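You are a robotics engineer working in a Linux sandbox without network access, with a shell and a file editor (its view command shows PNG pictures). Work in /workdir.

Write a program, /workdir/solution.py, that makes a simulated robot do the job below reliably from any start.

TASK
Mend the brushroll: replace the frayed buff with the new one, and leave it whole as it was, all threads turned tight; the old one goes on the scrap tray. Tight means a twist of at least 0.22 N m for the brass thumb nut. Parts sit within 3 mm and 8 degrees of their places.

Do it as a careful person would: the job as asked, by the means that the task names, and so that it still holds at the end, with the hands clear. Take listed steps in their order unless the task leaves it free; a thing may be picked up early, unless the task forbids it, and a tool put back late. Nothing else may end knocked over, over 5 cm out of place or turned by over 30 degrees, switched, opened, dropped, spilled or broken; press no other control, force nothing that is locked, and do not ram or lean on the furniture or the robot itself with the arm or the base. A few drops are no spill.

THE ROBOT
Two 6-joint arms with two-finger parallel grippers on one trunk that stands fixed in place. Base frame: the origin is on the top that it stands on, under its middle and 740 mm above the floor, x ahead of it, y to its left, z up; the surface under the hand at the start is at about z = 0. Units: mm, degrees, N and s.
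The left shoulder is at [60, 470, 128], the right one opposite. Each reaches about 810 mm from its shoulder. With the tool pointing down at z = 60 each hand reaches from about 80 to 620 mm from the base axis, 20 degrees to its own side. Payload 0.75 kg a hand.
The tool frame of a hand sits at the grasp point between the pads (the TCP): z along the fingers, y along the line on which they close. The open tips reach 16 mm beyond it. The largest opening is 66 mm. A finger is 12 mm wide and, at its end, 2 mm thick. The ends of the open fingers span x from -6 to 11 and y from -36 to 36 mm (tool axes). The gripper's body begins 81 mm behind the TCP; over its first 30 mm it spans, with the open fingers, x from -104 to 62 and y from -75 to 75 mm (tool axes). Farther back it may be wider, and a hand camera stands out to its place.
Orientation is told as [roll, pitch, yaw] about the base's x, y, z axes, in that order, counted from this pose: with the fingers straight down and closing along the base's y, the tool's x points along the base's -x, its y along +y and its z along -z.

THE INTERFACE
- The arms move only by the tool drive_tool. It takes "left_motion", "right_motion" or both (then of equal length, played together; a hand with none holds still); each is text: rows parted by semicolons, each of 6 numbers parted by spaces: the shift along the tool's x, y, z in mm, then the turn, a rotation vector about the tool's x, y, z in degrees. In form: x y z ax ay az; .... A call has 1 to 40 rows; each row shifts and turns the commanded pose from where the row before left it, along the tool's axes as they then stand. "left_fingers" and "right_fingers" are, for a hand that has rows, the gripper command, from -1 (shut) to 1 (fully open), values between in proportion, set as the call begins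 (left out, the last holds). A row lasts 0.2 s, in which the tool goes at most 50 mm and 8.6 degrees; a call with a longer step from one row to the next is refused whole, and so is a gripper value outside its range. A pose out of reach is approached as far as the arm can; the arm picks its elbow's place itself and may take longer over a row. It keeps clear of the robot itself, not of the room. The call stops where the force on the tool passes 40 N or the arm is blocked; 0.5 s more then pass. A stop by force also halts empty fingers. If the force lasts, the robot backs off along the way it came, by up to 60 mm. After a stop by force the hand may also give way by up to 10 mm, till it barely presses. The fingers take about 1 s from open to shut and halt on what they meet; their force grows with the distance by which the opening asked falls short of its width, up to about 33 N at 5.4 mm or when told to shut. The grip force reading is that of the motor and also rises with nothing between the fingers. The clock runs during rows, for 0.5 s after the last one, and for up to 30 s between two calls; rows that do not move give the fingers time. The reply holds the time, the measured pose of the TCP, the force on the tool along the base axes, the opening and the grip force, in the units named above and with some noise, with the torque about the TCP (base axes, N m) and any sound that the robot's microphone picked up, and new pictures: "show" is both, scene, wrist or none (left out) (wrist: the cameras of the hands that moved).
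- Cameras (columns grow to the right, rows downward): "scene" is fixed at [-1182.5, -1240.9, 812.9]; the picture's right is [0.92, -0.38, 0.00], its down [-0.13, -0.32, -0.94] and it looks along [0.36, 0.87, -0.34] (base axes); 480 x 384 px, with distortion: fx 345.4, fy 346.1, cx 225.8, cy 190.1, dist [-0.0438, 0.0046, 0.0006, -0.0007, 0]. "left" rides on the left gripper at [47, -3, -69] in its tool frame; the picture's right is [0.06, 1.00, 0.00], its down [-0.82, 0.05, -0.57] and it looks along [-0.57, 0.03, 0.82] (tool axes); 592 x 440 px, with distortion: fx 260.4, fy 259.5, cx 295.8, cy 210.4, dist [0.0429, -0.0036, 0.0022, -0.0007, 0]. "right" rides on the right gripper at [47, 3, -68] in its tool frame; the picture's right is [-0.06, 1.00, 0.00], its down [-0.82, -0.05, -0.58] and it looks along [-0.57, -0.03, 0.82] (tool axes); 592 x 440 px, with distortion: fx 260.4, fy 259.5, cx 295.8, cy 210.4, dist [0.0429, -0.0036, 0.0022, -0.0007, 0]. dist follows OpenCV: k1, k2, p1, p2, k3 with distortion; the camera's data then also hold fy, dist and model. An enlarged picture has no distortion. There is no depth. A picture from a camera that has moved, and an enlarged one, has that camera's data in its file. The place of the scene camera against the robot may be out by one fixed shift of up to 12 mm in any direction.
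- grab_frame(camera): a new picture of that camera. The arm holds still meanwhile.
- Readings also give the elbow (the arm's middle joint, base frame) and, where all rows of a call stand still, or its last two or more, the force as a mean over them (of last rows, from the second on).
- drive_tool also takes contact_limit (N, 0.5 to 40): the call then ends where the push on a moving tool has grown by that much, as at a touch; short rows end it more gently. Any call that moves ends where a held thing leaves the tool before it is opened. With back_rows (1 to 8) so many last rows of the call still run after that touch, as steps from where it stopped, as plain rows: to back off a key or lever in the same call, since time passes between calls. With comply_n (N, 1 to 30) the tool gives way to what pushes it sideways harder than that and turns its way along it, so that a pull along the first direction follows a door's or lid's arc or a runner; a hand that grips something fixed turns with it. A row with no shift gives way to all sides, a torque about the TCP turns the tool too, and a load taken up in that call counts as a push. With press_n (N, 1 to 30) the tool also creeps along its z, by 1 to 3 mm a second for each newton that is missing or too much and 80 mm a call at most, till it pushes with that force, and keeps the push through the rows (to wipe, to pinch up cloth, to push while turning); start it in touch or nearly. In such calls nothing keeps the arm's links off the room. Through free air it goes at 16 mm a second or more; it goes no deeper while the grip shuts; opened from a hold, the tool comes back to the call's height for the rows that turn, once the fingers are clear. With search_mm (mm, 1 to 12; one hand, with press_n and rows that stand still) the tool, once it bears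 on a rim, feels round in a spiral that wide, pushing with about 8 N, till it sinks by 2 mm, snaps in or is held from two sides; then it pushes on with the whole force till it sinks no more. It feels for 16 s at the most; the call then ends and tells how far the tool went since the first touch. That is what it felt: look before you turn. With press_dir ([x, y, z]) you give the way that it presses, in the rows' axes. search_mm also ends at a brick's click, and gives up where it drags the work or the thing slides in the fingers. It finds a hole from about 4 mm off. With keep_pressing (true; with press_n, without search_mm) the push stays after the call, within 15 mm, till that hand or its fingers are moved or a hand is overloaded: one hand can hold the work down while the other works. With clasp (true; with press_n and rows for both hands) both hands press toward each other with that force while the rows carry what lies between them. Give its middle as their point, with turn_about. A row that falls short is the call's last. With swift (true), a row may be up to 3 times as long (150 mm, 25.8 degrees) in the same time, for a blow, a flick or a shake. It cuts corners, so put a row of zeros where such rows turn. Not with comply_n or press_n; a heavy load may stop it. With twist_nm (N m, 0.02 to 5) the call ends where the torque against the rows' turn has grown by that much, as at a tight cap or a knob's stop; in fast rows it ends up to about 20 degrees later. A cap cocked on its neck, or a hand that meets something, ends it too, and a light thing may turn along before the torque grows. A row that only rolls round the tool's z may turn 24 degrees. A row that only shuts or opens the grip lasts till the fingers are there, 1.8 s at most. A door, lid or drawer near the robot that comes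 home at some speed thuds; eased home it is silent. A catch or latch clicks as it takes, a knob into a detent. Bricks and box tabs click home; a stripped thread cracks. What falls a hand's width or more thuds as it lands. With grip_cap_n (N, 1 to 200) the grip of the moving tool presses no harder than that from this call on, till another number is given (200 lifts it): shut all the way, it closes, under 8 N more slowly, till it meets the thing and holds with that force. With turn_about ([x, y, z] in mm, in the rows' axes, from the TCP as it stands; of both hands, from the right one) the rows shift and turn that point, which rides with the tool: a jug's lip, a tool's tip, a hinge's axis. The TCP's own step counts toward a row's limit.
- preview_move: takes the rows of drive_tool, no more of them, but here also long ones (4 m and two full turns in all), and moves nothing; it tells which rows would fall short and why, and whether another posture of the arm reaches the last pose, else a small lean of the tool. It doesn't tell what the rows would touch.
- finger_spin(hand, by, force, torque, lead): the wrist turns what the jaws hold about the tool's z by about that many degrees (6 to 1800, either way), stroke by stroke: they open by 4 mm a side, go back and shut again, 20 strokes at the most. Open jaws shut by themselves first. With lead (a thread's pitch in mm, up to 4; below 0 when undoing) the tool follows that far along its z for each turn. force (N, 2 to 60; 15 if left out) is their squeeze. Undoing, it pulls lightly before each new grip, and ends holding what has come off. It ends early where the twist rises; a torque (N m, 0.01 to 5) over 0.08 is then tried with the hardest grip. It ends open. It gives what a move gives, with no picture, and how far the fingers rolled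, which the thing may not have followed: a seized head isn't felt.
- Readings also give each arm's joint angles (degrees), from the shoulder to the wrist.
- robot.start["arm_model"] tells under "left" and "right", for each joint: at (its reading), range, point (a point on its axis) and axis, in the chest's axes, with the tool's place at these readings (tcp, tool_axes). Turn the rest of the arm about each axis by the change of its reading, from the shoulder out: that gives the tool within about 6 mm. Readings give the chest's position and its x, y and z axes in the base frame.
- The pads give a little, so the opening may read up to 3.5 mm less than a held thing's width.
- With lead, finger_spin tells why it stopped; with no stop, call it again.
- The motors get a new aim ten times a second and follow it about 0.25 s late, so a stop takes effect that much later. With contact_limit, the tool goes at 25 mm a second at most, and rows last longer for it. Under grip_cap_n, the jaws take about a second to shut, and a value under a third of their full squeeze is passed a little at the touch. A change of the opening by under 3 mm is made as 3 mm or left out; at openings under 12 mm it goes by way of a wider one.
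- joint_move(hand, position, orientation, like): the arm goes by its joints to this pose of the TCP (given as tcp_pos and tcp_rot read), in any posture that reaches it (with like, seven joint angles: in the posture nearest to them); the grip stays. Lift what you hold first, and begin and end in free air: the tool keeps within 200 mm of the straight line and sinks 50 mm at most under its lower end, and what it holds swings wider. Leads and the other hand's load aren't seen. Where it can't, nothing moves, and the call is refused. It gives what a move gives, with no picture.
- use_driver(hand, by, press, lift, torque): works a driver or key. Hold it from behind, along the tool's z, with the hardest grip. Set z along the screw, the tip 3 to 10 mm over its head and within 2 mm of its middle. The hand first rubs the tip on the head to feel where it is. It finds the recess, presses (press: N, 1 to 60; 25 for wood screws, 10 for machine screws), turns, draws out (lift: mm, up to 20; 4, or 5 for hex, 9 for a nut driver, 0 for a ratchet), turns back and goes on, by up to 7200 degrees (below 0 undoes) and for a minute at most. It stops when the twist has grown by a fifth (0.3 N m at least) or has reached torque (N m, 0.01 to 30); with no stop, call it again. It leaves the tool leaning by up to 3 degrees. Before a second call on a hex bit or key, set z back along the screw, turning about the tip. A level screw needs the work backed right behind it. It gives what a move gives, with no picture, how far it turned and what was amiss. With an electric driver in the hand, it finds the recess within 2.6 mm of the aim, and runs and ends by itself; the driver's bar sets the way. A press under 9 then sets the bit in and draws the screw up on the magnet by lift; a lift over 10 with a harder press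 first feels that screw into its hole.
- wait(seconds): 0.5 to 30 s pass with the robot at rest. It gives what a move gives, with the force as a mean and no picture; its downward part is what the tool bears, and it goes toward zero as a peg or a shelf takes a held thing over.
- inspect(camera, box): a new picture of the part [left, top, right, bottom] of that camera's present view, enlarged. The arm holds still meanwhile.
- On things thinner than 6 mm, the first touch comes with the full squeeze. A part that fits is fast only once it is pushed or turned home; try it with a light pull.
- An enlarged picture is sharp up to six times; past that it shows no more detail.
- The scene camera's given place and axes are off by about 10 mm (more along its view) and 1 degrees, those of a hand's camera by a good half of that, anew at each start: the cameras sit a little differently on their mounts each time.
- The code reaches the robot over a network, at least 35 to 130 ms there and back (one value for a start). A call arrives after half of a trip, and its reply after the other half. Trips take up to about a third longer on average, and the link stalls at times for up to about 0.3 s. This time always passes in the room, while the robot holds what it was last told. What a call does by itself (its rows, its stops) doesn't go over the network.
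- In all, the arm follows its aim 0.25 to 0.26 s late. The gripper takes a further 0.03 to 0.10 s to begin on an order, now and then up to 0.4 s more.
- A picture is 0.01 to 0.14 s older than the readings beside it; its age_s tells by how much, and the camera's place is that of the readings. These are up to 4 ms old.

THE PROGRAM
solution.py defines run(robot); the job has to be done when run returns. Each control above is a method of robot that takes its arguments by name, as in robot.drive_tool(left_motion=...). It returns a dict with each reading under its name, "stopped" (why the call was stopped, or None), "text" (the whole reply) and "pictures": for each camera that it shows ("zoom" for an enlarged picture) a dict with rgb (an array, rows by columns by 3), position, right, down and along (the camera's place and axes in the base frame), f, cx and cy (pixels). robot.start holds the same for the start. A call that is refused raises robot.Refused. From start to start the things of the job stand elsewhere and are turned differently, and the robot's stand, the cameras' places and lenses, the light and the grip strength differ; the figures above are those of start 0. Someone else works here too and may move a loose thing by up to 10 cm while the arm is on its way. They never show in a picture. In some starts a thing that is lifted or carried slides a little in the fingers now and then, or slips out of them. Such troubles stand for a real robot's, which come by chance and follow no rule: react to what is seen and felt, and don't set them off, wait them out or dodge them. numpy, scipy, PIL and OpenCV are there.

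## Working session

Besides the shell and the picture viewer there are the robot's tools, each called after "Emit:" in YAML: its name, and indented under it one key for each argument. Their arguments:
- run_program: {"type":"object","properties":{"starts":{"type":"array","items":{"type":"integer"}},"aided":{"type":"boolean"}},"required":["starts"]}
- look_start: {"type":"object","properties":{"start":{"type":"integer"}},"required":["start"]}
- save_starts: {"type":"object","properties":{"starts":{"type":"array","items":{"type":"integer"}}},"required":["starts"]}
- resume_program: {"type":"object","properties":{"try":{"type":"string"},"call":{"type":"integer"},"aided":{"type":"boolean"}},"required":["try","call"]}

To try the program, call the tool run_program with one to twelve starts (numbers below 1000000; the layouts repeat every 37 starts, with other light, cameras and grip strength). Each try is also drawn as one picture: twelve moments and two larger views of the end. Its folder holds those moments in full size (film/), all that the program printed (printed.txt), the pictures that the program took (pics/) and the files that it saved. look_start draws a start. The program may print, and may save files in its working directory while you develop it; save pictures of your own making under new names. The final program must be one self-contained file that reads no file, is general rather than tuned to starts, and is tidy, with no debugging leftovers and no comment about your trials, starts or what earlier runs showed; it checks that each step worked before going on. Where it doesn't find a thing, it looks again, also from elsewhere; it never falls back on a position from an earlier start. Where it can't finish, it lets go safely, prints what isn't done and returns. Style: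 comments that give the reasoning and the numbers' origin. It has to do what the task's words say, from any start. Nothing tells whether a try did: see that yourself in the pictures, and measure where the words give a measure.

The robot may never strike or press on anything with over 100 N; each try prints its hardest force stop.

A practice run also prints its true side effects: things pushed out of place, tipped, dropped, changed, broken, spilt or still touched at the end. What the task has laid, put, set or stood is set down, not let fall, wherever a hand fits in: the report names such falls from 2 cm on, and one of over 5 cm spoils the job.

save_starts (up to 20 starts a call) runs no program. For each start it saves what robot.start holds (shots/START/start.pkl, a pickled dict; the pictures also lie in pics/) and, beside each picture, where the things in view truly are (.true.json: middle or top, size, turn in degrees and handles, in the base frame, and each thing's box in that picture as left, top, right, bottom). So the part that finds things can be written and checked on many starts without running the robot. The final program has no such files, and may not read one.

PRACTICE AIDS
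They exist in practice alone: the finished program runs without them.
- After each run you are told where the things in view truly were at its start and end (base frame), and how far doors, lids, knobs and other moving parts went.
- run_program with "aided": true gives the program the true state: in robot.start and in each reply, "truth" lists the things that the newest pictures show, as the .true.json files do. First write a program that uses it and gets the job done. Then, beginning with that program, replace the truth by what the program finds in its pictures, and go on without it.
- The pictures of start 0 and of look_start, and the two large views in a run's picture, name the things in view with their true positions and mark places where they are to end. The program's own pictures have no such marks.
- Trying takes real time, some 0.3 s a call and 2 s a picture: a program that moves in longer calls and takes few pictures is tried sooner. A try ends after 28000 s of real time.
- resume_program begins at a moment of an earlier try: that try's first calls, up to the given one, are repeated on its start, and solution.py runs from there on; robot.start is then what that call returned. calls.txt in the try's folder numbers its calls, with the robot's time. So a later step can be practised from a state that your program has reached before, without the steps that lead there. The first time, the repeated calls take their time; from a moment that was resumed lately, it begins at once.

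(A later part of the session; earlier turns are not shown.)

Emit:
resume_program:
  try: "019_start4"
  call: 389
  aided: true

```text
start 4: the program ran to its end; ended at 793 s after 150 calls; force stops 0; side effects: roll nut is still touched; picture: runs/022_start4/film.png
truly, at the start (base frame, mm): brushroll stand middle [193.0, -90.0, 65.0], turned -89.0 degrees; black bristle ring middle [193.0, -90.0, 40.0], turned -89.0 degrees; black bristle ring middle [193.0, -90.0, 58.0], turned -89.0 degrees; buff middle [159.0, 35.0, 9.0], turned -81.0 degrees; tan bristle ring middle [193.0, -90.0, 94.0], turned -89.0 degrees; clamping flange middle [193.0, -90.0, 109.0], turned -89.0 degrees; brass thumb nut middle [193.0, -90.0, 124.0], turned -89.0 degrees; frayed buff middle [193.0, -90.0, 76.0], turned -89.0 degrees; scrap tray middle [367.0, -98.0, 12.0], turned -93.0 degrees; fir cut-out middle [259.0, 457.0, 59.0], turned -87.0 degrees; forest cut-out middle [346.0, 432.0, 58.0], turned -87.0 degrees; shortbread middle [371.0, -468.0, 10.0], turned -2.0 degrees; flameless candle middle [351.0, 603.0, 23.0], turned -87.0 degrees; forest scene leaflet middle [503.0, 641.0, 133.0], turned -87.0 degrees; slotted scene base middle [220.0, 625.0, 15.0], turned -87.0 degrees; gift box leaflet middle [558.0, -302.0, 133.0], turned 93.0 degrees
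truly, at the end (base frame, mm): brushroll stand middle [193.0, -90.0, 65.0], turned -89.0 degrees; black bristle ring middle [193.0, -90.0, 40.0], turned -89.0 degrees; black bristle ring middle [193.0, -90.0, 58.0], turned -89.0 degrees; buff middle [193.0, -90.0, 76.0], turned -90.0 degrees; tan bristle ring middle [193.0, -90.0, 94.0], turned -90.0 degrees; clamping flange middle [193.0, -91.0, 109.0], turned -90.0 degrees; brass thumb nut middle [193.0, -90.0, 125.0], turned 22.0 degrees; frayed buff middle [370.0, -98.0, 13.0], turned -67.0 degrees; scrap tray middle [367.0, -98.0, 12.0], turned -93.0 degrees; fir cut-out middle [259.0, 457.0, 59.0], turned -87.0 degrees; moose cut-out middle [178.0, 400.0, 41.0], turned -87.0 degrees; forest cut-out middle [346.0, 432.0, 58.0], turned -87.0 degrees; slotted scene base middle [220.0, 625.0, 15.0], turned -87.0 degrees; flameless candle middle [351.0, 603.0, 23.0], turned -87.0 degrees; brushroll leaflet middle [543.0, 200.0, 133.0], turned -83.0 degrees; forest scene leaflet middle [503.0, 641.0, 133.0], turned -87.0 degrees
```

```bash
cd /workdir && ./lg 022_start4 "glide\|TRUE\|STOPPED" | sed -n '/#####/,$p'
```

```text
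#####
-6 6 0.13 0.11 32.3 [193.4 -92.0 137.6] 16.0 ([193.0, -90.0, 65.0], -89.0, 0)
-6 6 0.2 0.15 32.3 [193.4 -91.9 137.6] 11.0 ([193.0, -90.0, 65.0], -89.0, 0)
-6 6 0.4 0.33 32.3 [193.4 -91.9 137.5] 6.0 ([193.0, -90.0, 65.0], -89.0, 0)
-6 6 0.49 0.43 32.6 [192.1 -91.5 137.3] 6.0 ([193.0, -90.0, 65.0], -89.0, 0)
-6 6 0.46 0.44 32.6 [191.5 -91.6 137.2] 6.0 ([193.0, -90.0, 65.0], -89.0, 0)
-6 6 0.47 0.39 32.3 [190.8 -91.4 137.2] 5.0 ([193.0, -90.0, 65.0], -89.0, 0)
-6 6 0.43 0.22 32.3 [190.7 -91.0 137.5] 5.0 ([193.0, -90.0, 65.0], -89.0, 0)
-6 6 0.44 0.37 32.6 [191.6 -91.5 137.3] 5.0 ([193.0, -90.0, 65.0], -89.0, 0)
-10 10 0.19 0.17 31.6 [190.9 -90.5 137.4] 5.0 ([193.0, -90.0, 65.0], -89.0, 0)
-10 10 0.23 0.23 32.0 [191.7 -90.9 137.3] 5.0 ([193.0, -90.0, 65.0], -89.0, 0)
-10 10 0.07 0.06 32.0 [191.3 -90.4 137.3] 4.0 ([193.0, -90.0, 65.0], -89.0, 0)
-10 10 0.24 0.16 31.6 [191.7 -91.0 137.1] 4.0 ([193.0, -90.0, 65.0], -89.0, 0)
-10 10 0.12 0.06 32.3 [191.4 -90.7 137.3] 4.0 ([193.0, -90.0, 65.0], -89.0, 0)
-10 10 0.17 0.17 31.6 [191.3 -90.5 137.2] 4.0 ([193.0, -90.0, 65.0], -89.0, 0)
-10 2 0.22 0.15 32.0 [191.8 -90.7 137.3] 4.0 ([193.0, -90.0, 65.0], -89.0, 0)
-10 2 0.22 0.21 32.0 [191.8 -90.9 137.3] 4.0 ([193.0, -90.0, 65.0], -89.0, 0)
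-10 2 0.15 0.14 32.3 [191.1 -90.7 137.3] 4.0 ([193.0, -90.0, 65.0], -89.0, 0)
-10 2 0.24 0.21 32.0 [191.8 -90.9 137.1] 4.0 ([193.0, -90.0, 65.0], -89.0, 0)
10 10 -0.1 -0.07 32.3 [193.1 -91.3 136.7] 13.0 ([193.0, -90.0, 65.0], -89.0, 0)
10 10 -0.28 -0.24 32.3 [193.1 -91.3 136.7] 19.0 ([193.0, -90.0, 65.0], -89.0, 0)
10 10 -0.14 -0.16 32.3 [193.0 -91.7 136.9] 28.0 ([193.0, -90.0, 65.0], -89.0, 0)
10 10 -0.08 -0.11 32.3 [193.4 -91.9 136.8] 37.0 ([193.0, -90.0, 65.0], -89.0, 0)
10 10 -0.05 -0.09 32.3 [193.8 -91.9 136.7] 46.0 ([193.0, -90.0, 65.0], -89.0, 0)
10 10 -0.04 -0.07 32.3 [194.2 -91.6 136.6] 55.0 ([193.0, -90.0, 65.0], -89.0, 0)
10 10 -0.06 -0.05 32.3 [194.1 -91.9 136.6] 64.0 ([193.0, -90.0, 65.0], -89.0, 0)
10 10 -0.09 -0.06 32.3 [194.3 -91.6 136.6] 74.0 ([193.0, -90.0, 65.0], -89.0, 0)
10 10 -0.06 -0.06 32.3 [194.3 -91.8 136.6] 83.0 ([193.0, -90.0, 65.0], -89.0, 0)
10 10 -0.06 -0.08 32.3 [194.0 -92.5 136.6] 93.0 ([193.0, -90.0, 65.0], -89.0, 0)
10 10 -0.06 -0.09 32.3 [194.4 -92.1 136.7] 102.0 ([193.0, -90.0, 65.0], -89.0, 0)
10 10 -0.06 -0.04 32.3 [194.5 -92.5 136.5] 111.0 ([193.0, -90.0, 65.0], -89.0, 0)
```

```bash
cd /workdir && ls && wc -l src/*.py dbg.py && cat src/a_base.py src/c_arm.py
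```

```text
a1.py
a2.py
build.py
c_arm_old.py
dbg.py
devlib.py
dv.py
e1.py
e10.py
e11.py
e12.py
e2.py
e3.py
e4.py
e5.py
e6.py
e7.py
e8.py
e9.py
g1.py
kin.py
lg
lib0.py
lib1.py
m.py
m1.png
m2.png
mont.py
pics
runs
rv.py
sfm.py
shots
show.py
solution.py
src
start0
summ.py
t1.py
t2.py
t3.py
t4.py
t5.py
t6.py
t7.py
  160 src/a_base.py
  126 src/b_calib.py
  184 src/c_arm.py
  132 src/d_vision.py
   82 src/e_table.py
  256 src/f_job.py
   39 dbg.py
  979 total
import cv2
import numpy as np
from scipy.optimize import least_squares
from scipy.spatial.transform import Rotation

UP = np.array([0.0, 0.0, 1.0])
TOOL_DOWN = np.diag([-1.0, 1.0, -1.0])
MOVING = [0, 1, 3, 4, 5, 6]          # the third of the seven listed joints is fixed


class Trouble(Exception):
    """A step that could not be done."""


def rot(vec):
    """Rotation matrix of a rotation vector in degrees."""
    return cv2.Rodrigues(np.radians(np.asarray(vec, float)))[0]


def rotvec(R):
    return Rotation.from_matrix(R).as_rotvec(degrees=True)


def from_rpy(rpy):
    return Rotation.from_euler("xyz", rpy, degrees=True).as_matrix() @ TOOL_DOWN


def to_rpy(R):
    return Rotation.from_matrix(R @ TOOL_DOWN).as_euler("xyz", degrees=True)


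def down(yaw, lean=0.0, roll=0.0):
    """Fingers down at this yaw; with lean > 0 they point ahead, away from the camera's side."""
    return rot([0, 0, yaw]) @ rot([0, -lean, 0]) @ rot([roll, 0, 0]) @ TOOL_DOWN


def yaw_of(R):
    return np.degrees(np.arctan2(-R[0, 1], R[1, 1]))


def heading(deg):
    return np.array([np.cos(np.radians(deg)), np.sin(np.radians(deg)), 0.0])


def bearing(v):
    return np.degrees(np.arctan2(v[1], v[0]))


def wrap(deg, period=360.0):
    return (deg + period / 2) % period - period / 2


def at(p, z):
    return np.array([p[0], p[1], z], float)


def flat(v):
    return float(np.hypot(v[0], v[1]))


def unit(v):
    return v / np.linalg.norm(v)


def nearest_rotation(M):
    u, _, vt = np.linalg.svd(M)
    return u @ vt


class Chain:
    """Forward and inverse kinematics of one arm, from the model that the robot gives."""

    def __init__(self, model, chest):
        self.zero = np.array(model["at"])[MOVING]
        self.axes = np.array([unit(np.array(model["axis"][j])) for j in MOVING])
        self.points = np.array(model["point"])[MOVING] + chest
        self.limits = np.array(model["range"])[MOVING]
        self.tcp = np.array(model["tcp"]) + chest
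        self.tool = nearest_rotation(np.array(model["tool_axes"]).T)

    def pose(self, q, with_jacobian=False):
        R, t, axes, points = np.eye(3), np.zeros(3), [], []
        for axis, point, angle in zip(self.axes, self.points, q - self.zero):
            axes.append(R @ axis)
            points.append(R @ point + t)
            turn = rot(axis * angle)
            t, R = t + R @ (point - turn @ point), R @ turn
        p = R @ self.tcp + t
        if not with_jacobian:
            return p, R @ self.tool
        axes = np.array(axes)
        return p, R @ self.tool, np.vstack([np.radians(np.cross(axes, p - np.array(points))).T, axes.T])

    def angles(self, p, R, q):
        """Joint angles near q for the pose, and whether they reach it."""
        q = np.array(q, float)
        for _ in range(40):
            p0, R0, J = self.pose(q, True)
            miss = np.r_[p - p0, rotvec(R @ R0.T)]
            if abs(miss).max() < 1e-3:
                return q, True
            step = np.linalg.solve(J.T @ J + 1e-4 * np.eye(6), J.T @ miss)
            q += step * min(1.0, 20 / abs(step).max())
        return q, False


class View:
    """A hand camera's picture; its place follows the arm's calibration."""

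    def __init__(self, arm, picture):
        self.arm, self.rgb = arm, picture["rgb"]
        self.f = np.array([picture["f"], picture.get("fy") or picture["f"]])
        self.centre = np.array([picture["cx"], picture["cy"]])
        self.dist = np.zeros(5) if picture.get("dist") is None else np.array(picture["dist"], float)
        R = nearest_rotation(np.c_[picture["right"], picture["down"], picture["along"]]) @ arm.mount[1].T
        self.q = arm.chain.angles(picture["position"] - R @ arm.mount[0], R, arm.q)[0]
        self.width, self.load = arm.width, arm.load
        self.p, self.R = arm.camera_pose(self.q, arm.errors)

    def tool(self):
        return self.arm.pose(self.q)

    def project(self, points):
        """Pixels of points in the base frame; those far outside the view land at -99."""
        local = (np.asarray(points, float) - self.p) @ self.R
        depth = np.maximum(local[..., 2], 1e-3)
        x, y = local[..., 0] / depth, local[..., 1] / depth
        r2 = x * x + y * y
        k1, k2, p1, p2, _ = self.dist
        radial = 1 + k1 * r2 + k2 * r2 * r2
        uv = np.stack([x * radial + 2 * p1 * x * y + p2 * (r2 + 2 * x * x),
                       y * radial + p1 * (r2 + 2 * y * y) + 2 * p2 * x * y], -1) * self.f + self.centre
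        return np.where((r2 < 3)[..., None], uv, -99.0)

    def rays(self, uv):
        K = np.array([[self.f[0], 0, self.centre[0]], [0, self.f[1], self.centre[1]], [0, 0, 1]])
        xy = cv2.undistortPoints(np.asarray(uv, float).reshape(-1, 1, 2), K, self.dist).reshape(-1, 2)
        return np.c_[xy, np.ones(len(xy))] @ self.R.T

    def on_level(self, uv, z):
        d = self.rays(uv)
        return self.p + d * (z - self.p[2]) / d[:, 2:]

    def inside(self, uv, margin=2):
        h, w = self.rgb.shape[:2]
        return (uv[..., 0] > margin) & (uv[..., 0] < w - 1 - margin) & (uv[..., 1] > margin) & (uv[..., 1] < h - 1 - margin)

    def past_fingers(self, points):
        """Which points no finger hides: those short of the tips (tool x 11, z 16), and those between the jaws."""
        p, R = self.tool()
        eye, sight = (self.p - p) @ R, (points - self.p) @ R
        short = sight[..., 0] * (18 - eye[2]) > sight[..., 2] * (max(11, self.load) + 2 - eye[0])
        between = abs(eye[1] + sight[..., 1] * (eye[0] + 18) / np.maximum(-sight[..., 0], 1e-6)) < self.width / 2 - 2
        return short if self.load else short | between

    def sample(self, points, image=None):
        """Colours at a 2-D array of points, and where these are in the picture."""
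        uv = self.project(points).astype(np.float32)
        colours = cv2.remap(self.rgb if image is None else image, uv[..., 0], uv[..., 1], cv2.INTER_LINEAR)
        return colours, self.inside(uv)


# ---------------------------------------------------------------- one arm

STRETCH = 594.0                      # shoulder to wrist with the elbow still a little bent (links of 306 and 300 mm)
HAND = 200.0                         # wrist to TCP
OPEN = 66.0
CRUISE = 182.0                       # TCP height at which a held part passes 25 mm over the spindle
SLACK = np.array([0.3, 0.6, 0.45, 0.6, 0.5, 0.45])   # degrees by which friction typically holds each joint back


class Arm:
    """One arm, moved and read in true (calibrated) poses."""

    def __init__(self, robot, name):
        self.robot, self.name = robot, name
        self.side = 1 if name == "left" else -1
        self.chain = Chain(robot.start["arm_model"][name], np.array(robot.start["chest position"]))
        self.shoulder = self.chain.points[1]
        self.errors = np.zeros(12)
        self.read(robot.start)
        self.aim = self.q.copy()         # the commanded joint angles; rows count from them
        self.lags = np.array([-SLACK, SLACK])   # command less reading after a move down, and up, each joint's scale
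        self.load = 0.0                  # radius of what the hand holds
        picture = robot.start["pictures"][name]
        p, R = self.chain.pose(self.q)
        self.mount = (R.T @ (picture["position"] - p),
                      R.T @ nearest_rotation(np.c_[picture["right"], picture["down"], picture["along"]]))
        self.lens = View(self, picture)

    def read(self, reply):
        get = lambda key: np.array(reply[f"{self.name}_{key}"])
        self.q = self.chain.angles(get("tcp_pos"), from_rpy(get("tcp_rot")), get("joint angles")[MOVING])[0]
        self.force, self.torque, self.width = get("wrist_force"), get("torque"), float(get("width"))
        self.reply, self.squeeze = reply, float(get("gripper_force"))  #D
        return reply

    def camera_pose(self, q, errors):
        p, R = self.chain.pose(q + errors[:6])
        return p + R @ (self.mount[0] + errors[6:9]), R @ rot(errors[9:]) @ self.mount[1]

    def pose(self, q=None):
        return self.chain.pose((self.q if q is None else q) + self.errors[:6])

    def facing(self, p):
        """The yaw at which the wrist is untwisted over p."""
        return bearing(p - self.shoulder)

    def ceiling(self, p):
        """The greatest height that the TCP reaches over p with the fingers down."""
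        return np.sqrt(np.maximum(STRETCH ** 2 - ((p - self.shoulder)[..., :2] ** 2).sum(-1), 0)) + self.shoulder[2] - HAND

    def joints_for(self, p, R):
        near = self.aim + self.errors[:6]
        near[5] += self.side * (self.twist(p, R) - self.twist(*self.pose(self.aim)))
        return self.chain.angles(np.asarray(p, float), R, near)[0] - self.errors[:6]

    def twist(self, p, R):
        return wrap(yaw_of(R) - self.facing(p))

    def rows(self, start, end):
        """Rows from one posture to another, each with the posture at its end; halved till the robot allows them."""
        (p0, R0), (p, R) = self.chain.pose(start), self.chain.pose(end)
        row = np.r_[R0.T @ (p - p0), rotvec(R0.T @ R)]
        if np.linalg.norm(row[:3]) < 49 and np.linalg.norm(row[3:]) < (8.5 if abs(row[:5]).max() > 0.05 else 23.9):
            return [(" ".join(f"{v:.4f}" for v in row), end)]
        return self.rows(start, (start + end) / 2) + self.rows((start + end) / 2, end)

    def play(self, joints, opening=None, **options):
        """Drive through these postures. Returns why the robot stopped short, or None."""
        if opening is not None:
            options[f"{self.name}_fingers"] = float(np.clip(2 * opening / OPEN - 1, -1, 1))
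        rows = [row for start, end in zip([self.aim] + joints, joints) for row in self.rows(start, end)]
        for first in range(0, len(rows), 40):
            texts, ends = zip(*rows[first:first + 40])
            stopped = self.read(self.robot.drive_tool(**{f"{self.name}_motion": "; ".join(texts)}, **options))["stopped"]
            self.aim = np.array(self.q if stopped else ends[-1])
            if stopped:
                st(self, 'STOPPED')  #D
                return stopped
        return None

    def line(self, p, R, step, start):
        """Joint angles along the straight way to a pose; the wrist turns the way that its range allows."""
        p0, R0 = self.pose(start)
        p, twist = np.asarray(p, float), (self.twist(p0, R0), self.twist(p, R))
        lean = [rotvec(down(yaw_of(M)).T @ M) for M in (R0, R)]
        turn = abs(twist[1] - twist[0]) + abs(wrap(self.facing(p) - self.facing(p0))) + np.linalg.norm(lean[1] - lean[0])
        n = int(max(1, np.ceil(np.linalg.norm(p - p0) / step), np.ceil(turn / 8)))
        joints, q = [], start + self.errors[:6]
        for share in np.arange(1, n + 1) / n:
            point = p0 + share * (p - p0)
            axes = down(self.facing(point) + np.interp(share, (0, 1), twist)) @ rot(lean[0] + share * (lean[1] - lean[0]))
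            q, reached = self.chain.angles(point, axes, q)
            if not reached:
                raise Trouble(f"{point.round()} is out of the {self.name} arm's reach")
            joints.append(q - self.errors[:6])
        return joints

    def go(self, p, R, step=35.0):
        joints = self.line(p, R, step, self.aim)
        if self.play(joints + joints[-1:]):
            raise Trouble(f"the {self.name} arm was stopped on its way")

    def travel(self, p, R, height=CRUISE):
        """Up, across above everything, and down. Far out, where the arm can't be that high, it slopes."""
        start, R0 = self.pose(self.aim)
        corners = [(start, R0), (p, R)] if flat(p - start) > 15 or abs(wrap(yaw_of(R) - yaw_of(R0))) > 10 else []
        joints = [self.aim]
        for (end, axes), order in zip(corners, (1, -1)):
            top = max(height, end[2])
            span = np.sqrt(STRETCH ** 2 - (top + HAND - self.shoulder[2]) ** 2)
            inner = self.shoulder + heading(self.facing(end)) * min(span, flat(end - self.shoulder))
            for point in [at(end, max(end[2], min(top, self.ceiling(end)))), at(inner, top)][::order]:
                joints += self.line(point, axes, 35, joints[-1])
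        joints += self.line(p, R, 25, joints[-1])
        if self.play(joints[1:] + joints[-1:]):
            raise Trouble(f"the {self.name} arm was stopped on its way")

    def settle(self, p, R, within):
        """Come to rest at a pose.

        The joints stick and slip by about half a degree, so small corrections fail. The last 12 mm
        are driven again and again instead, each joint's command leading by the lag that it has shown."""
        self.go(p + 12 * UP, R)
        goal = self.joints_for(p, R)
        way = np.where(goal - self.aim > 0.05, 1, -1)
        run_up = way * np.maximum(abs(goal - self.aim), 1.5 * SLACK)
        onward, backward = ((way + 1) // 2, range(6)), ((1 - way) // 2, range(6))
        for attempt in range(12):
            self.play([goal - run_up + self.lags[backward]] * 2)
            if attempt:
                self.lags[backward] += (goal - run_up - self.q) / min(attempt, 2)
            self.play([goal - share * run_up + self.lags[onward] for share in (1, 0.7, 0.45, 0.25, 0.1, 0)])
            self.lags[onward] += np.clip(goal - self.q, -1, 1) / min(attempt + 1, 3)
            miss = self.pose()[0] - p
            if flat(miss) < within * (1 + 0.08 * attempt) and abs(miss[2]) < 2.5:
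                break
        log('  settled', attempt, miss, to_rpy(self.pose()[1]), self.lags.ravel())  #D

    def glide(self, p, R, step=5.0, push=8.0):
        """Move straight and without leaning, in steps that are corrected from the readings.

        It gives up once it has fallen behind under a force of push N. Returns the mm that it fell short."""
        way = unit(p - self.pose()[0])
        joints = self.line(p, R, step, self.q)
        change = joints[-1] - self.q
        lead = np.where(abs(change) > 0.4, np.where(change > 0, self.lags[1], self.lags[0]), self.lags.mean(0))
        for q in joints + joints[-1:] * 3:
            self.play([(self.aim + q + lead) / 2, q + lead])
            behind = (self.pose(q)[0] - self.pose()[0]) @ way
            st(self, '   glide')  #D
            if (behind > 2 and -self.force @ way > push) or (q is joints[-1] and behind < 1.5):
                break
            lead += 0.5 * np.clip(np.where(abs(q - self.q) > 0.5 * SLACK, q - self.q, 0), -1, 1)
        return (p - self.pose()[0]) @ way

    def roll(self, degrees, rate=20.0, **options):
        """Turn the hand about its axis, anticlockwise from above, at rate degrees a row."""
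        n = int(np.ceil(abs(degrees) / rate))
        return self.play([self.aim + np.eye(6)[5] * self.side * degrees * k / n for k in range(1, n + 1)], **options)

    def shut(self, force, width=0.0):
        self.play([self.aim], width, grip_cap_n=force)

    def open(self, width=OPEN):
        self.play([self.aim], width)
        self.load = 0.0

    def look(self):
        return seen_by(View(self, self.robot.grab_frame(camera=self.name)["pictures"][self.name]))  #D
        return View(self, self.robot.grab_frame(camera=self.name)["pictures"][self.name])

    def zoom(self, point, size):
        """An enlarged picture of what lies within size mm of a point."""
        lens = self.lens
        lens.p, lens.R = self.camera_pose(self.q, self.errors)
        u, v = lens.project(point)
        half = max(size * lens.f[0] / max((point - lens.p) @ lens.R[:, 2], 40), 40)
        h, w = lens.rgb.shape[:2]
        box = [int(np.clip(u - half, 0, w - 60)), int(np.clip(v - half, 0, h - 60)),
               int(np.clip(u + half, 60, w)), int(np.clip(v + half, 60, h))]
        return seen_by(View(self, self.robot.inspect(camera=self.name, box=box)["pictures"]["zoom"]))  #D
        return View(self, self.robot.inspect(camera=self.name, box=box)["pictures"]["zoom"])
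```

```bash
cd /workdir && cat src/f_job.py e12.py
```

```text
# ---------------------------------------------------------------- the job

# Where the left hand looks from at first (x, y, z, yaw, lean), the right one mirrored: the views
# cover the table, and differ enough in height and turn for the calibration to tell the errors apart.
SURVEY = [(300, 250, 270, 0, 0), (270, 130, 250, 0, 0), (150, 150, 260, 0, 0), (150, 250, 200, -40, -10),
          (230, 200, 190, -85, 5), (220, 130, 195, -30, 15), (200, 180, 220, 40, -12), (210, 60, 260, -110, 0)]


class Lost(Trouble):
    """A part is not where it was thought to be."""


def swing(a, b):
    """The smallest rotation that takes the unit vector a to b."""
    axis = np.cross(a, b)
    return rot(axis / max(np.linalg.norm(axis), 1e-9) * np.degrees(np.arctan2(np.linalg.norm(axis), a @ b)))


class Job:
    def __init__(self, robot):
        self.arms = [Arm(robot, "left"), Arm(robot, "right")]
        self.spots = {}                  # where loose parts lie

    # ---- looking

    def park(self, arm):
        home = np.array([230, arm.side * 380, 280.0])
        if np.linalg.norm(arm.pose(arm.aim)[0] - home) > 5:
            arm.travel(home, down(0))

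    def engage(self, arm):
        """One hand works at a time; the other keeps out of its way."""
        self.park(self.arms[arm.side > 0])
        return arm

    def nearest(self, *places):
        return max(self.arms, key=lambda arm: min(arm.ceiling(p) - p[2] for p in places))

    def survey(self):
        views = []
        for arm in self.arms:
            self.engage(arm)
            for x, y, z, yaw, lean in SURVEY:
                arm.go(np.array([x, arm.side * y, z]), down(arm.side * yaw, lean))
                views.append(arm.look())
        return views

    def get_bearings(self):
        views = self.survey()
        miss, matches = calibrate(self.arms, views, (30, 8, 3))
        log('calib', miss, matches, *[a.errors for a in self.arms]); resave(views)  #D
        self.table = Table(views)
        self.axis = at(self.table.stands()[0], 0)
        self.tray = at(self.table.trays()[0], 0)
        log('stand', self.axis, 'tray', self.tray)  #D

    def crowding(self, arm, p, yaw):
        """How far (mm) the gripper would come inside a safe distance from the stand, the trunk or the leaflets."""
        ahead, left = heading(yaw), heading(yaw + 90)

        def gap(centre):
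            d = centre - p
            return np.hypot(max(d @ ahead - 104, -75 - d @ ahead, 0), max(abs(d @ left) - 75, 0))

        corners = [p + 115 * ahead + side * 85 * left for side in (-1, 0, 1)]
        paper = self.table.points[self.table.paper]
        over = max(corner[0] - paper[abs(paper[:, 1] - corner[1]) < CELL, 0].min() - 20 for corner in corners)
        return max(over, 0) + max(60 - gap(np.zeros(3)), 0) + (max(45 - gap(self.axis), 0) if p[2] < 70 else 0)

    def best_yaw(self, arm, p, yaws=None):
        """Of these yaws the least twisted one that leaves the gripper room."""
        yaws = arm.facing(p) + np.arange(-150, 151, 10) if yaws is None else yaws
        return min(yaws, key=lambda yaw: 8 * self.crowding(arm, p, yaw) + abs(wrap(yaw - arm.facing(p))))

    def hover(self, arm, point, ahead=8.0):
        """Bring the camera close over a point, with the TCP this far past it."""
        z = max(point[2] + 45, 165 if flat(point - self.axis) < 170 else 0)
        z = min(z, arm.ceiling(point) - 5)
        yaws = [yaw for yaw in arm.facing(point) + np.arange(-150, 151, 10) if arm.ceiling(point + ahead * heading(yaw)) >= z]
        yaw = self.best_yaw(arm, at(point, z), yaws)
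        arm.travel(at(point, z) + ahead * heading(yaw), down(yaw))

    def sight(self, arm, part, centre, reach=25.0):
        self.hover(arm, centre)
        view = arm.zoom(centre, reach + part.width / 2)
        face = find_face(view, part, centre, reach=reach)
        lf('sight', view, part, face)  #D
        if face.share < 0.5:
            raise Lost(f"the {part.name} is not to be seen")
        return face

    def in_hand(self, arm, part):
        """The held part's top face, in the tool's frame."""
        p, R = arm.pose()
        if abs(arm.width - part.width) > 6:
            raise Lost(f"the {part.name} is not in the hand")
        guess = self.held.moved(p, R)
        view = arm.zoom(guess.centre, 8 + part.width / 2)
        if part.seams:
            # A buff is squashed to the jaws' width; stretching space across the jaws makes it round again.
            squash = R @ np.diag([1, min((arm.width + 0.8) / 53.6, 1), 1]) @ R.T
            view.p, view.R = p + np.linalg.solve(squash, view.p - p), squash @ view.R
        face = find_face(view, part, guess.centre, guess.normal, 10, 6, 8)
        self.held = face.moved(-R.T @ p, R.T)
        self.held.score = face.score; lf('hand', view, part, self.held)  #D
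        if face.share < 0.5:
            raise Lost(f"the {part.name} sits badly in the hand")

    def find_tip(self, arm):
        tip = at(self.axis, TIP.top)
        self.hover(arm, tip, 42)
        view = arm.zoom(tip, 22)
        face = find_face(view, TIP, tip, reach=18, depth=0.1, tilt=0.1)
        lf('tip', view, TIP, face)  #D
        self.axis = at(face.centre, 0)

    # ---- handling

    def grip(self, arm, part, face):
        bite = min(part.height - 3, 13)
        p = face.centre + (16 - bite) * UP
        R = down(self.best_yaw(arm, p))
        arm.travel(p + (bite + 16) * UP, R)
        arm.settle(p + (bite + 4) * UP, R, 1.3)
        if face.centre[2] < 50:
            view = arm.zoom(face.centre, 8 + part.width / 2)
            again = find_face(view, part, face.centre, reach=3)
            lf('again', view, part, again)  #D
            if again.share < 0.4:
                raise Lost(f"the {part.name} has been moved")
        if arm.glide(p, R, 6) > 4:
            raise Lost(f"the fingers met something beside the {part.name}")
        arm.shut(part.grip, 51.5 if part.seams else 0)
        if abs(arm.width - part.width) > 4:
            arm.open()
            raise Lost(f"the {part.name} is not in the hand")
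        st(arm, 'gripped ' + part.name)  #D
        p, R = arm.pose()
        self.held, arm.load = face.moved(-R.T @ p, R.T), part.width / 2

    def rise(self, arm, by, step=8.0, push=12.0):
        p, R = arm.pose()
        return arm.glide(p + by * UP, R, step, push)

    def placing(self, part, bottom, yaw):
        """The tool's pose that has the held part level, with its underside's middle at a point."""
        R = down(yaw) @ swing(self.held.normal, -UP)
        return bottom + part.height * UP - R @ self.held.centre, R

    def set_down(self, arm, part, spot):
        yaw = self.best_yaw(arm, spot + 20 * UP)
        arm.travel(*self.placing(part, spot + 35 * UP, yaw))
        self.in_hand(arm, part)
        arm.glide(*self.placing(part, spot - 2 * UP, yaw), 10, 5)
        st(arm, 'set down ' + part.name)  #D
        arm.open()
        self.spots[part] = spot
        self.rise(arm, 25, 13)

    def free_spot(self, arms):
        """Bare wood, well clear of everything, as near the stand as may be."""
        table = self.table
        taken = ~cv2.morphologyEx(table.wood.astype(np.uint8), cv2.MORPH_CLOSE, disc(5)).astype(bool)
        for p, radius in [(self.tray, 70)] + [(spot, 27) for spot in self.spots.values()]:
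            taken |= table.distance_to(p) < radius
        room = cv2.distanceTransform((~taken).astype(np.uint8), cv2.DIST_L2, 5) * CELL
        away, (x, y) = table.distance_to(self.axis), np.moveaxis(table.points, -1, 0)[:2]
        cost = away + 3 * np.maximum(165 - away, 0) + 8 * np.maximum(58 - room, 0) + 2 * np.maximum(x - 320, 0)
        cost += 3 * np.maximum(170 - np.hypot(x, y), 0)
        for arm in arms:
            cost += np.where(arm.ceiling(table.points) > 60, np.maximum(200 - arm.ceiling(table.points), 0), np.inf)
        cost[(room < 40) | (away < 115) | (y > 240)] = np.inf
        spots = table.peaks(-cost, -np.inf)
        if not spots:
            raise Trouble("there is no free place on the table")
        return at(spots[0], 0)

    def take_off(self, arm, part):
        self.grip(arm, part, self.sight(arm, part, at(self.axis, part.top), 12))
        self.square = bearing(arm.pose()[1] @ self.held.side)
        if self.rise(arm, TIP.top + 6 - part.seat, 5) > 5:
            raise Trouble(f"the {part.name} is stuck")

    def put_on(self, arm, part):
        self.find_tip(arm)
        self.in_hand(arm, part)
        tip = at(self.axis, TIP.top)
        yaw = self.best_yaw(arm, tip, self.square - bearing(self.placing(part, tip, 0)[1] @ self.held.side) + np.arange(0, 360, 90))
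        arm.go(*self.placing(part, tip + 18 * UP, yaw))
        arm.settle(*self.placing(part, tip + 4 * UP, yaw), 0.9)
        short = arm.glide(*self.placing(part, at(tip, part.seat), yaw))
        st(arm, 'put on %s short %.1f' % (part.name, short))  #D
        arm.look()  #D
        arm.open()
        self.spots.pop(part, None)
        self.rise(arm, 25, 13)

    def unscrew(self, arm):
        face = self.sight(arm, NUT, at(self.axis, NUT.top))
        self.axis = at(face.centre, 0)
        self.grip(arm, NUT, face)
        arm.roll(150 - arm.side * arm.aim[5])
        for stroke in range(8):
            arm.open(46)
            arm.roll(-300, 23)
            arm.shut(25)
            arm.roll(300)
            st(arm, 'stroke')  #D
        arm.open()
        self.rise(arm, 25, 13)
        self.grip(arm, NUT, self.sight(arm, NUT, at(self.axis, NUT.top + 7), 8))
        self.rise(arm, 16, 4, 6)

    def screw_on(self, arm):
        self.find_tip(arm)
        self.in_hand(arm, NUT)
        tip = at(self.axis, TIP.top)
        yaw = self.best_yaw(arm, tip)
        arm.go(*self.placing(NUT, tip + 18 * UP, yaw))
        arm.settle(*self.placing(NUT, tip + 2 * UP, yaw), 0.5)
        short = arm.glide(*self.placing(NUT, at(tip, 120), yaw), 3, 5)
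        st(arm, 'nut on, short %.1f' % short)  #D
        arm.look()  #D

    def work(self):
        self.get_bearings()
        self.spots[NEW] = at(min(self.table.blobs(self.table.white, 27, 0.7, 4), key=lambda p: flat(p - self.axis)), 0)
        arm = self.engage(self.nearest(self.axis))
        self.unscrew(arm)
        self.set_down(arm, NUT, self.free_spot([arm]))
        for part in (FLANGE, RING):
            self.take_off(arm, part)
            self.set_down(arm, part, self.free_spot([arm]))
        self.take_off(arm, OLD)
        self.set_down(arm, OLD, self.tray + 2 * UP if arm.ceiling(self.tray) > 70 else self.free_spot(self.arms))
        for part in (NEW, RING, FLANGE, NUT):
            if arm.ceiling(self.spots[part]) < 70:
                other = self.engage(self.nearest(self.spots[part]))
                self.grip(other, part, self.sight(other, part, self.spots[part] + part.height * UP))
                self.set_down(other, part, self.free_spot(self.arms))
                self.engage(arm)
            try:
                self.grip(arm, part, self.sight(arm, part, self.spots[part] + part.height * UP))
            except Lost:
                self.hover(arm, at(self.spots[part], 150))
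                face = find_face(arm.look(), part, at(self.spots[part], part.height), reach=110, depth=1)
                self.grip(arm, part, self.sight(arm, part, face.centre))
            self.rise(arm, 20, 10)
            self.screw_on(arm) if part is NUT else self.put_on(arm, part)


def run(robot):
    robot = Spy(robot)  #D
    Job(robot).work()
REPLAY=('019_start4',389)
def run(robot):
    robot=Spy(robot); j=Job(robot); j.work(); a=j.arms[1]; log('=====',COUNT)
    a.roll(-150-a.side*a.aim[5]); st(a,'first')
    a.play([a.q+a.lags.mean(0)]); a.open(46); st(a,'open'); p,R=a.pose(); a.glide(at(p,139),R)
    for k in range(10):
        a.roll(150-a.side*a.aim[5],23); a.shut(10)
        s=a.roll(-300,10,twist_nm=0.15); st(a,'run %d'%k)
        if s: break
        a.open(46)
    a.shut(200); st(a,'hard')
    log('#####')
    def burst(d,rate):
        a.roll(d,rate); t=a.torque[2]; w=a.width; a.play([a.aim]); t2=a.torque[2]; a.open(40)
        log(d,rate,t,t2,w,v1(a.pose()[0]),robot.last['brass thumb nut'][1]-robot.last['brushroll stand'][1],robot.last['brushroll stand'])
        a.roll(wrap(robot.last['brass thumb nut'][1]-yaw_of(a.pose()[1])-ph,30)+1e-3); a.shut(200)
    ph=-67-3.6
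    for k in range(8): burst(-6,6)
    for k in range(6): burst(-10,10)
    for k in range(4): burst(-10,2)
    for k in range(12): burst(10,10)
```

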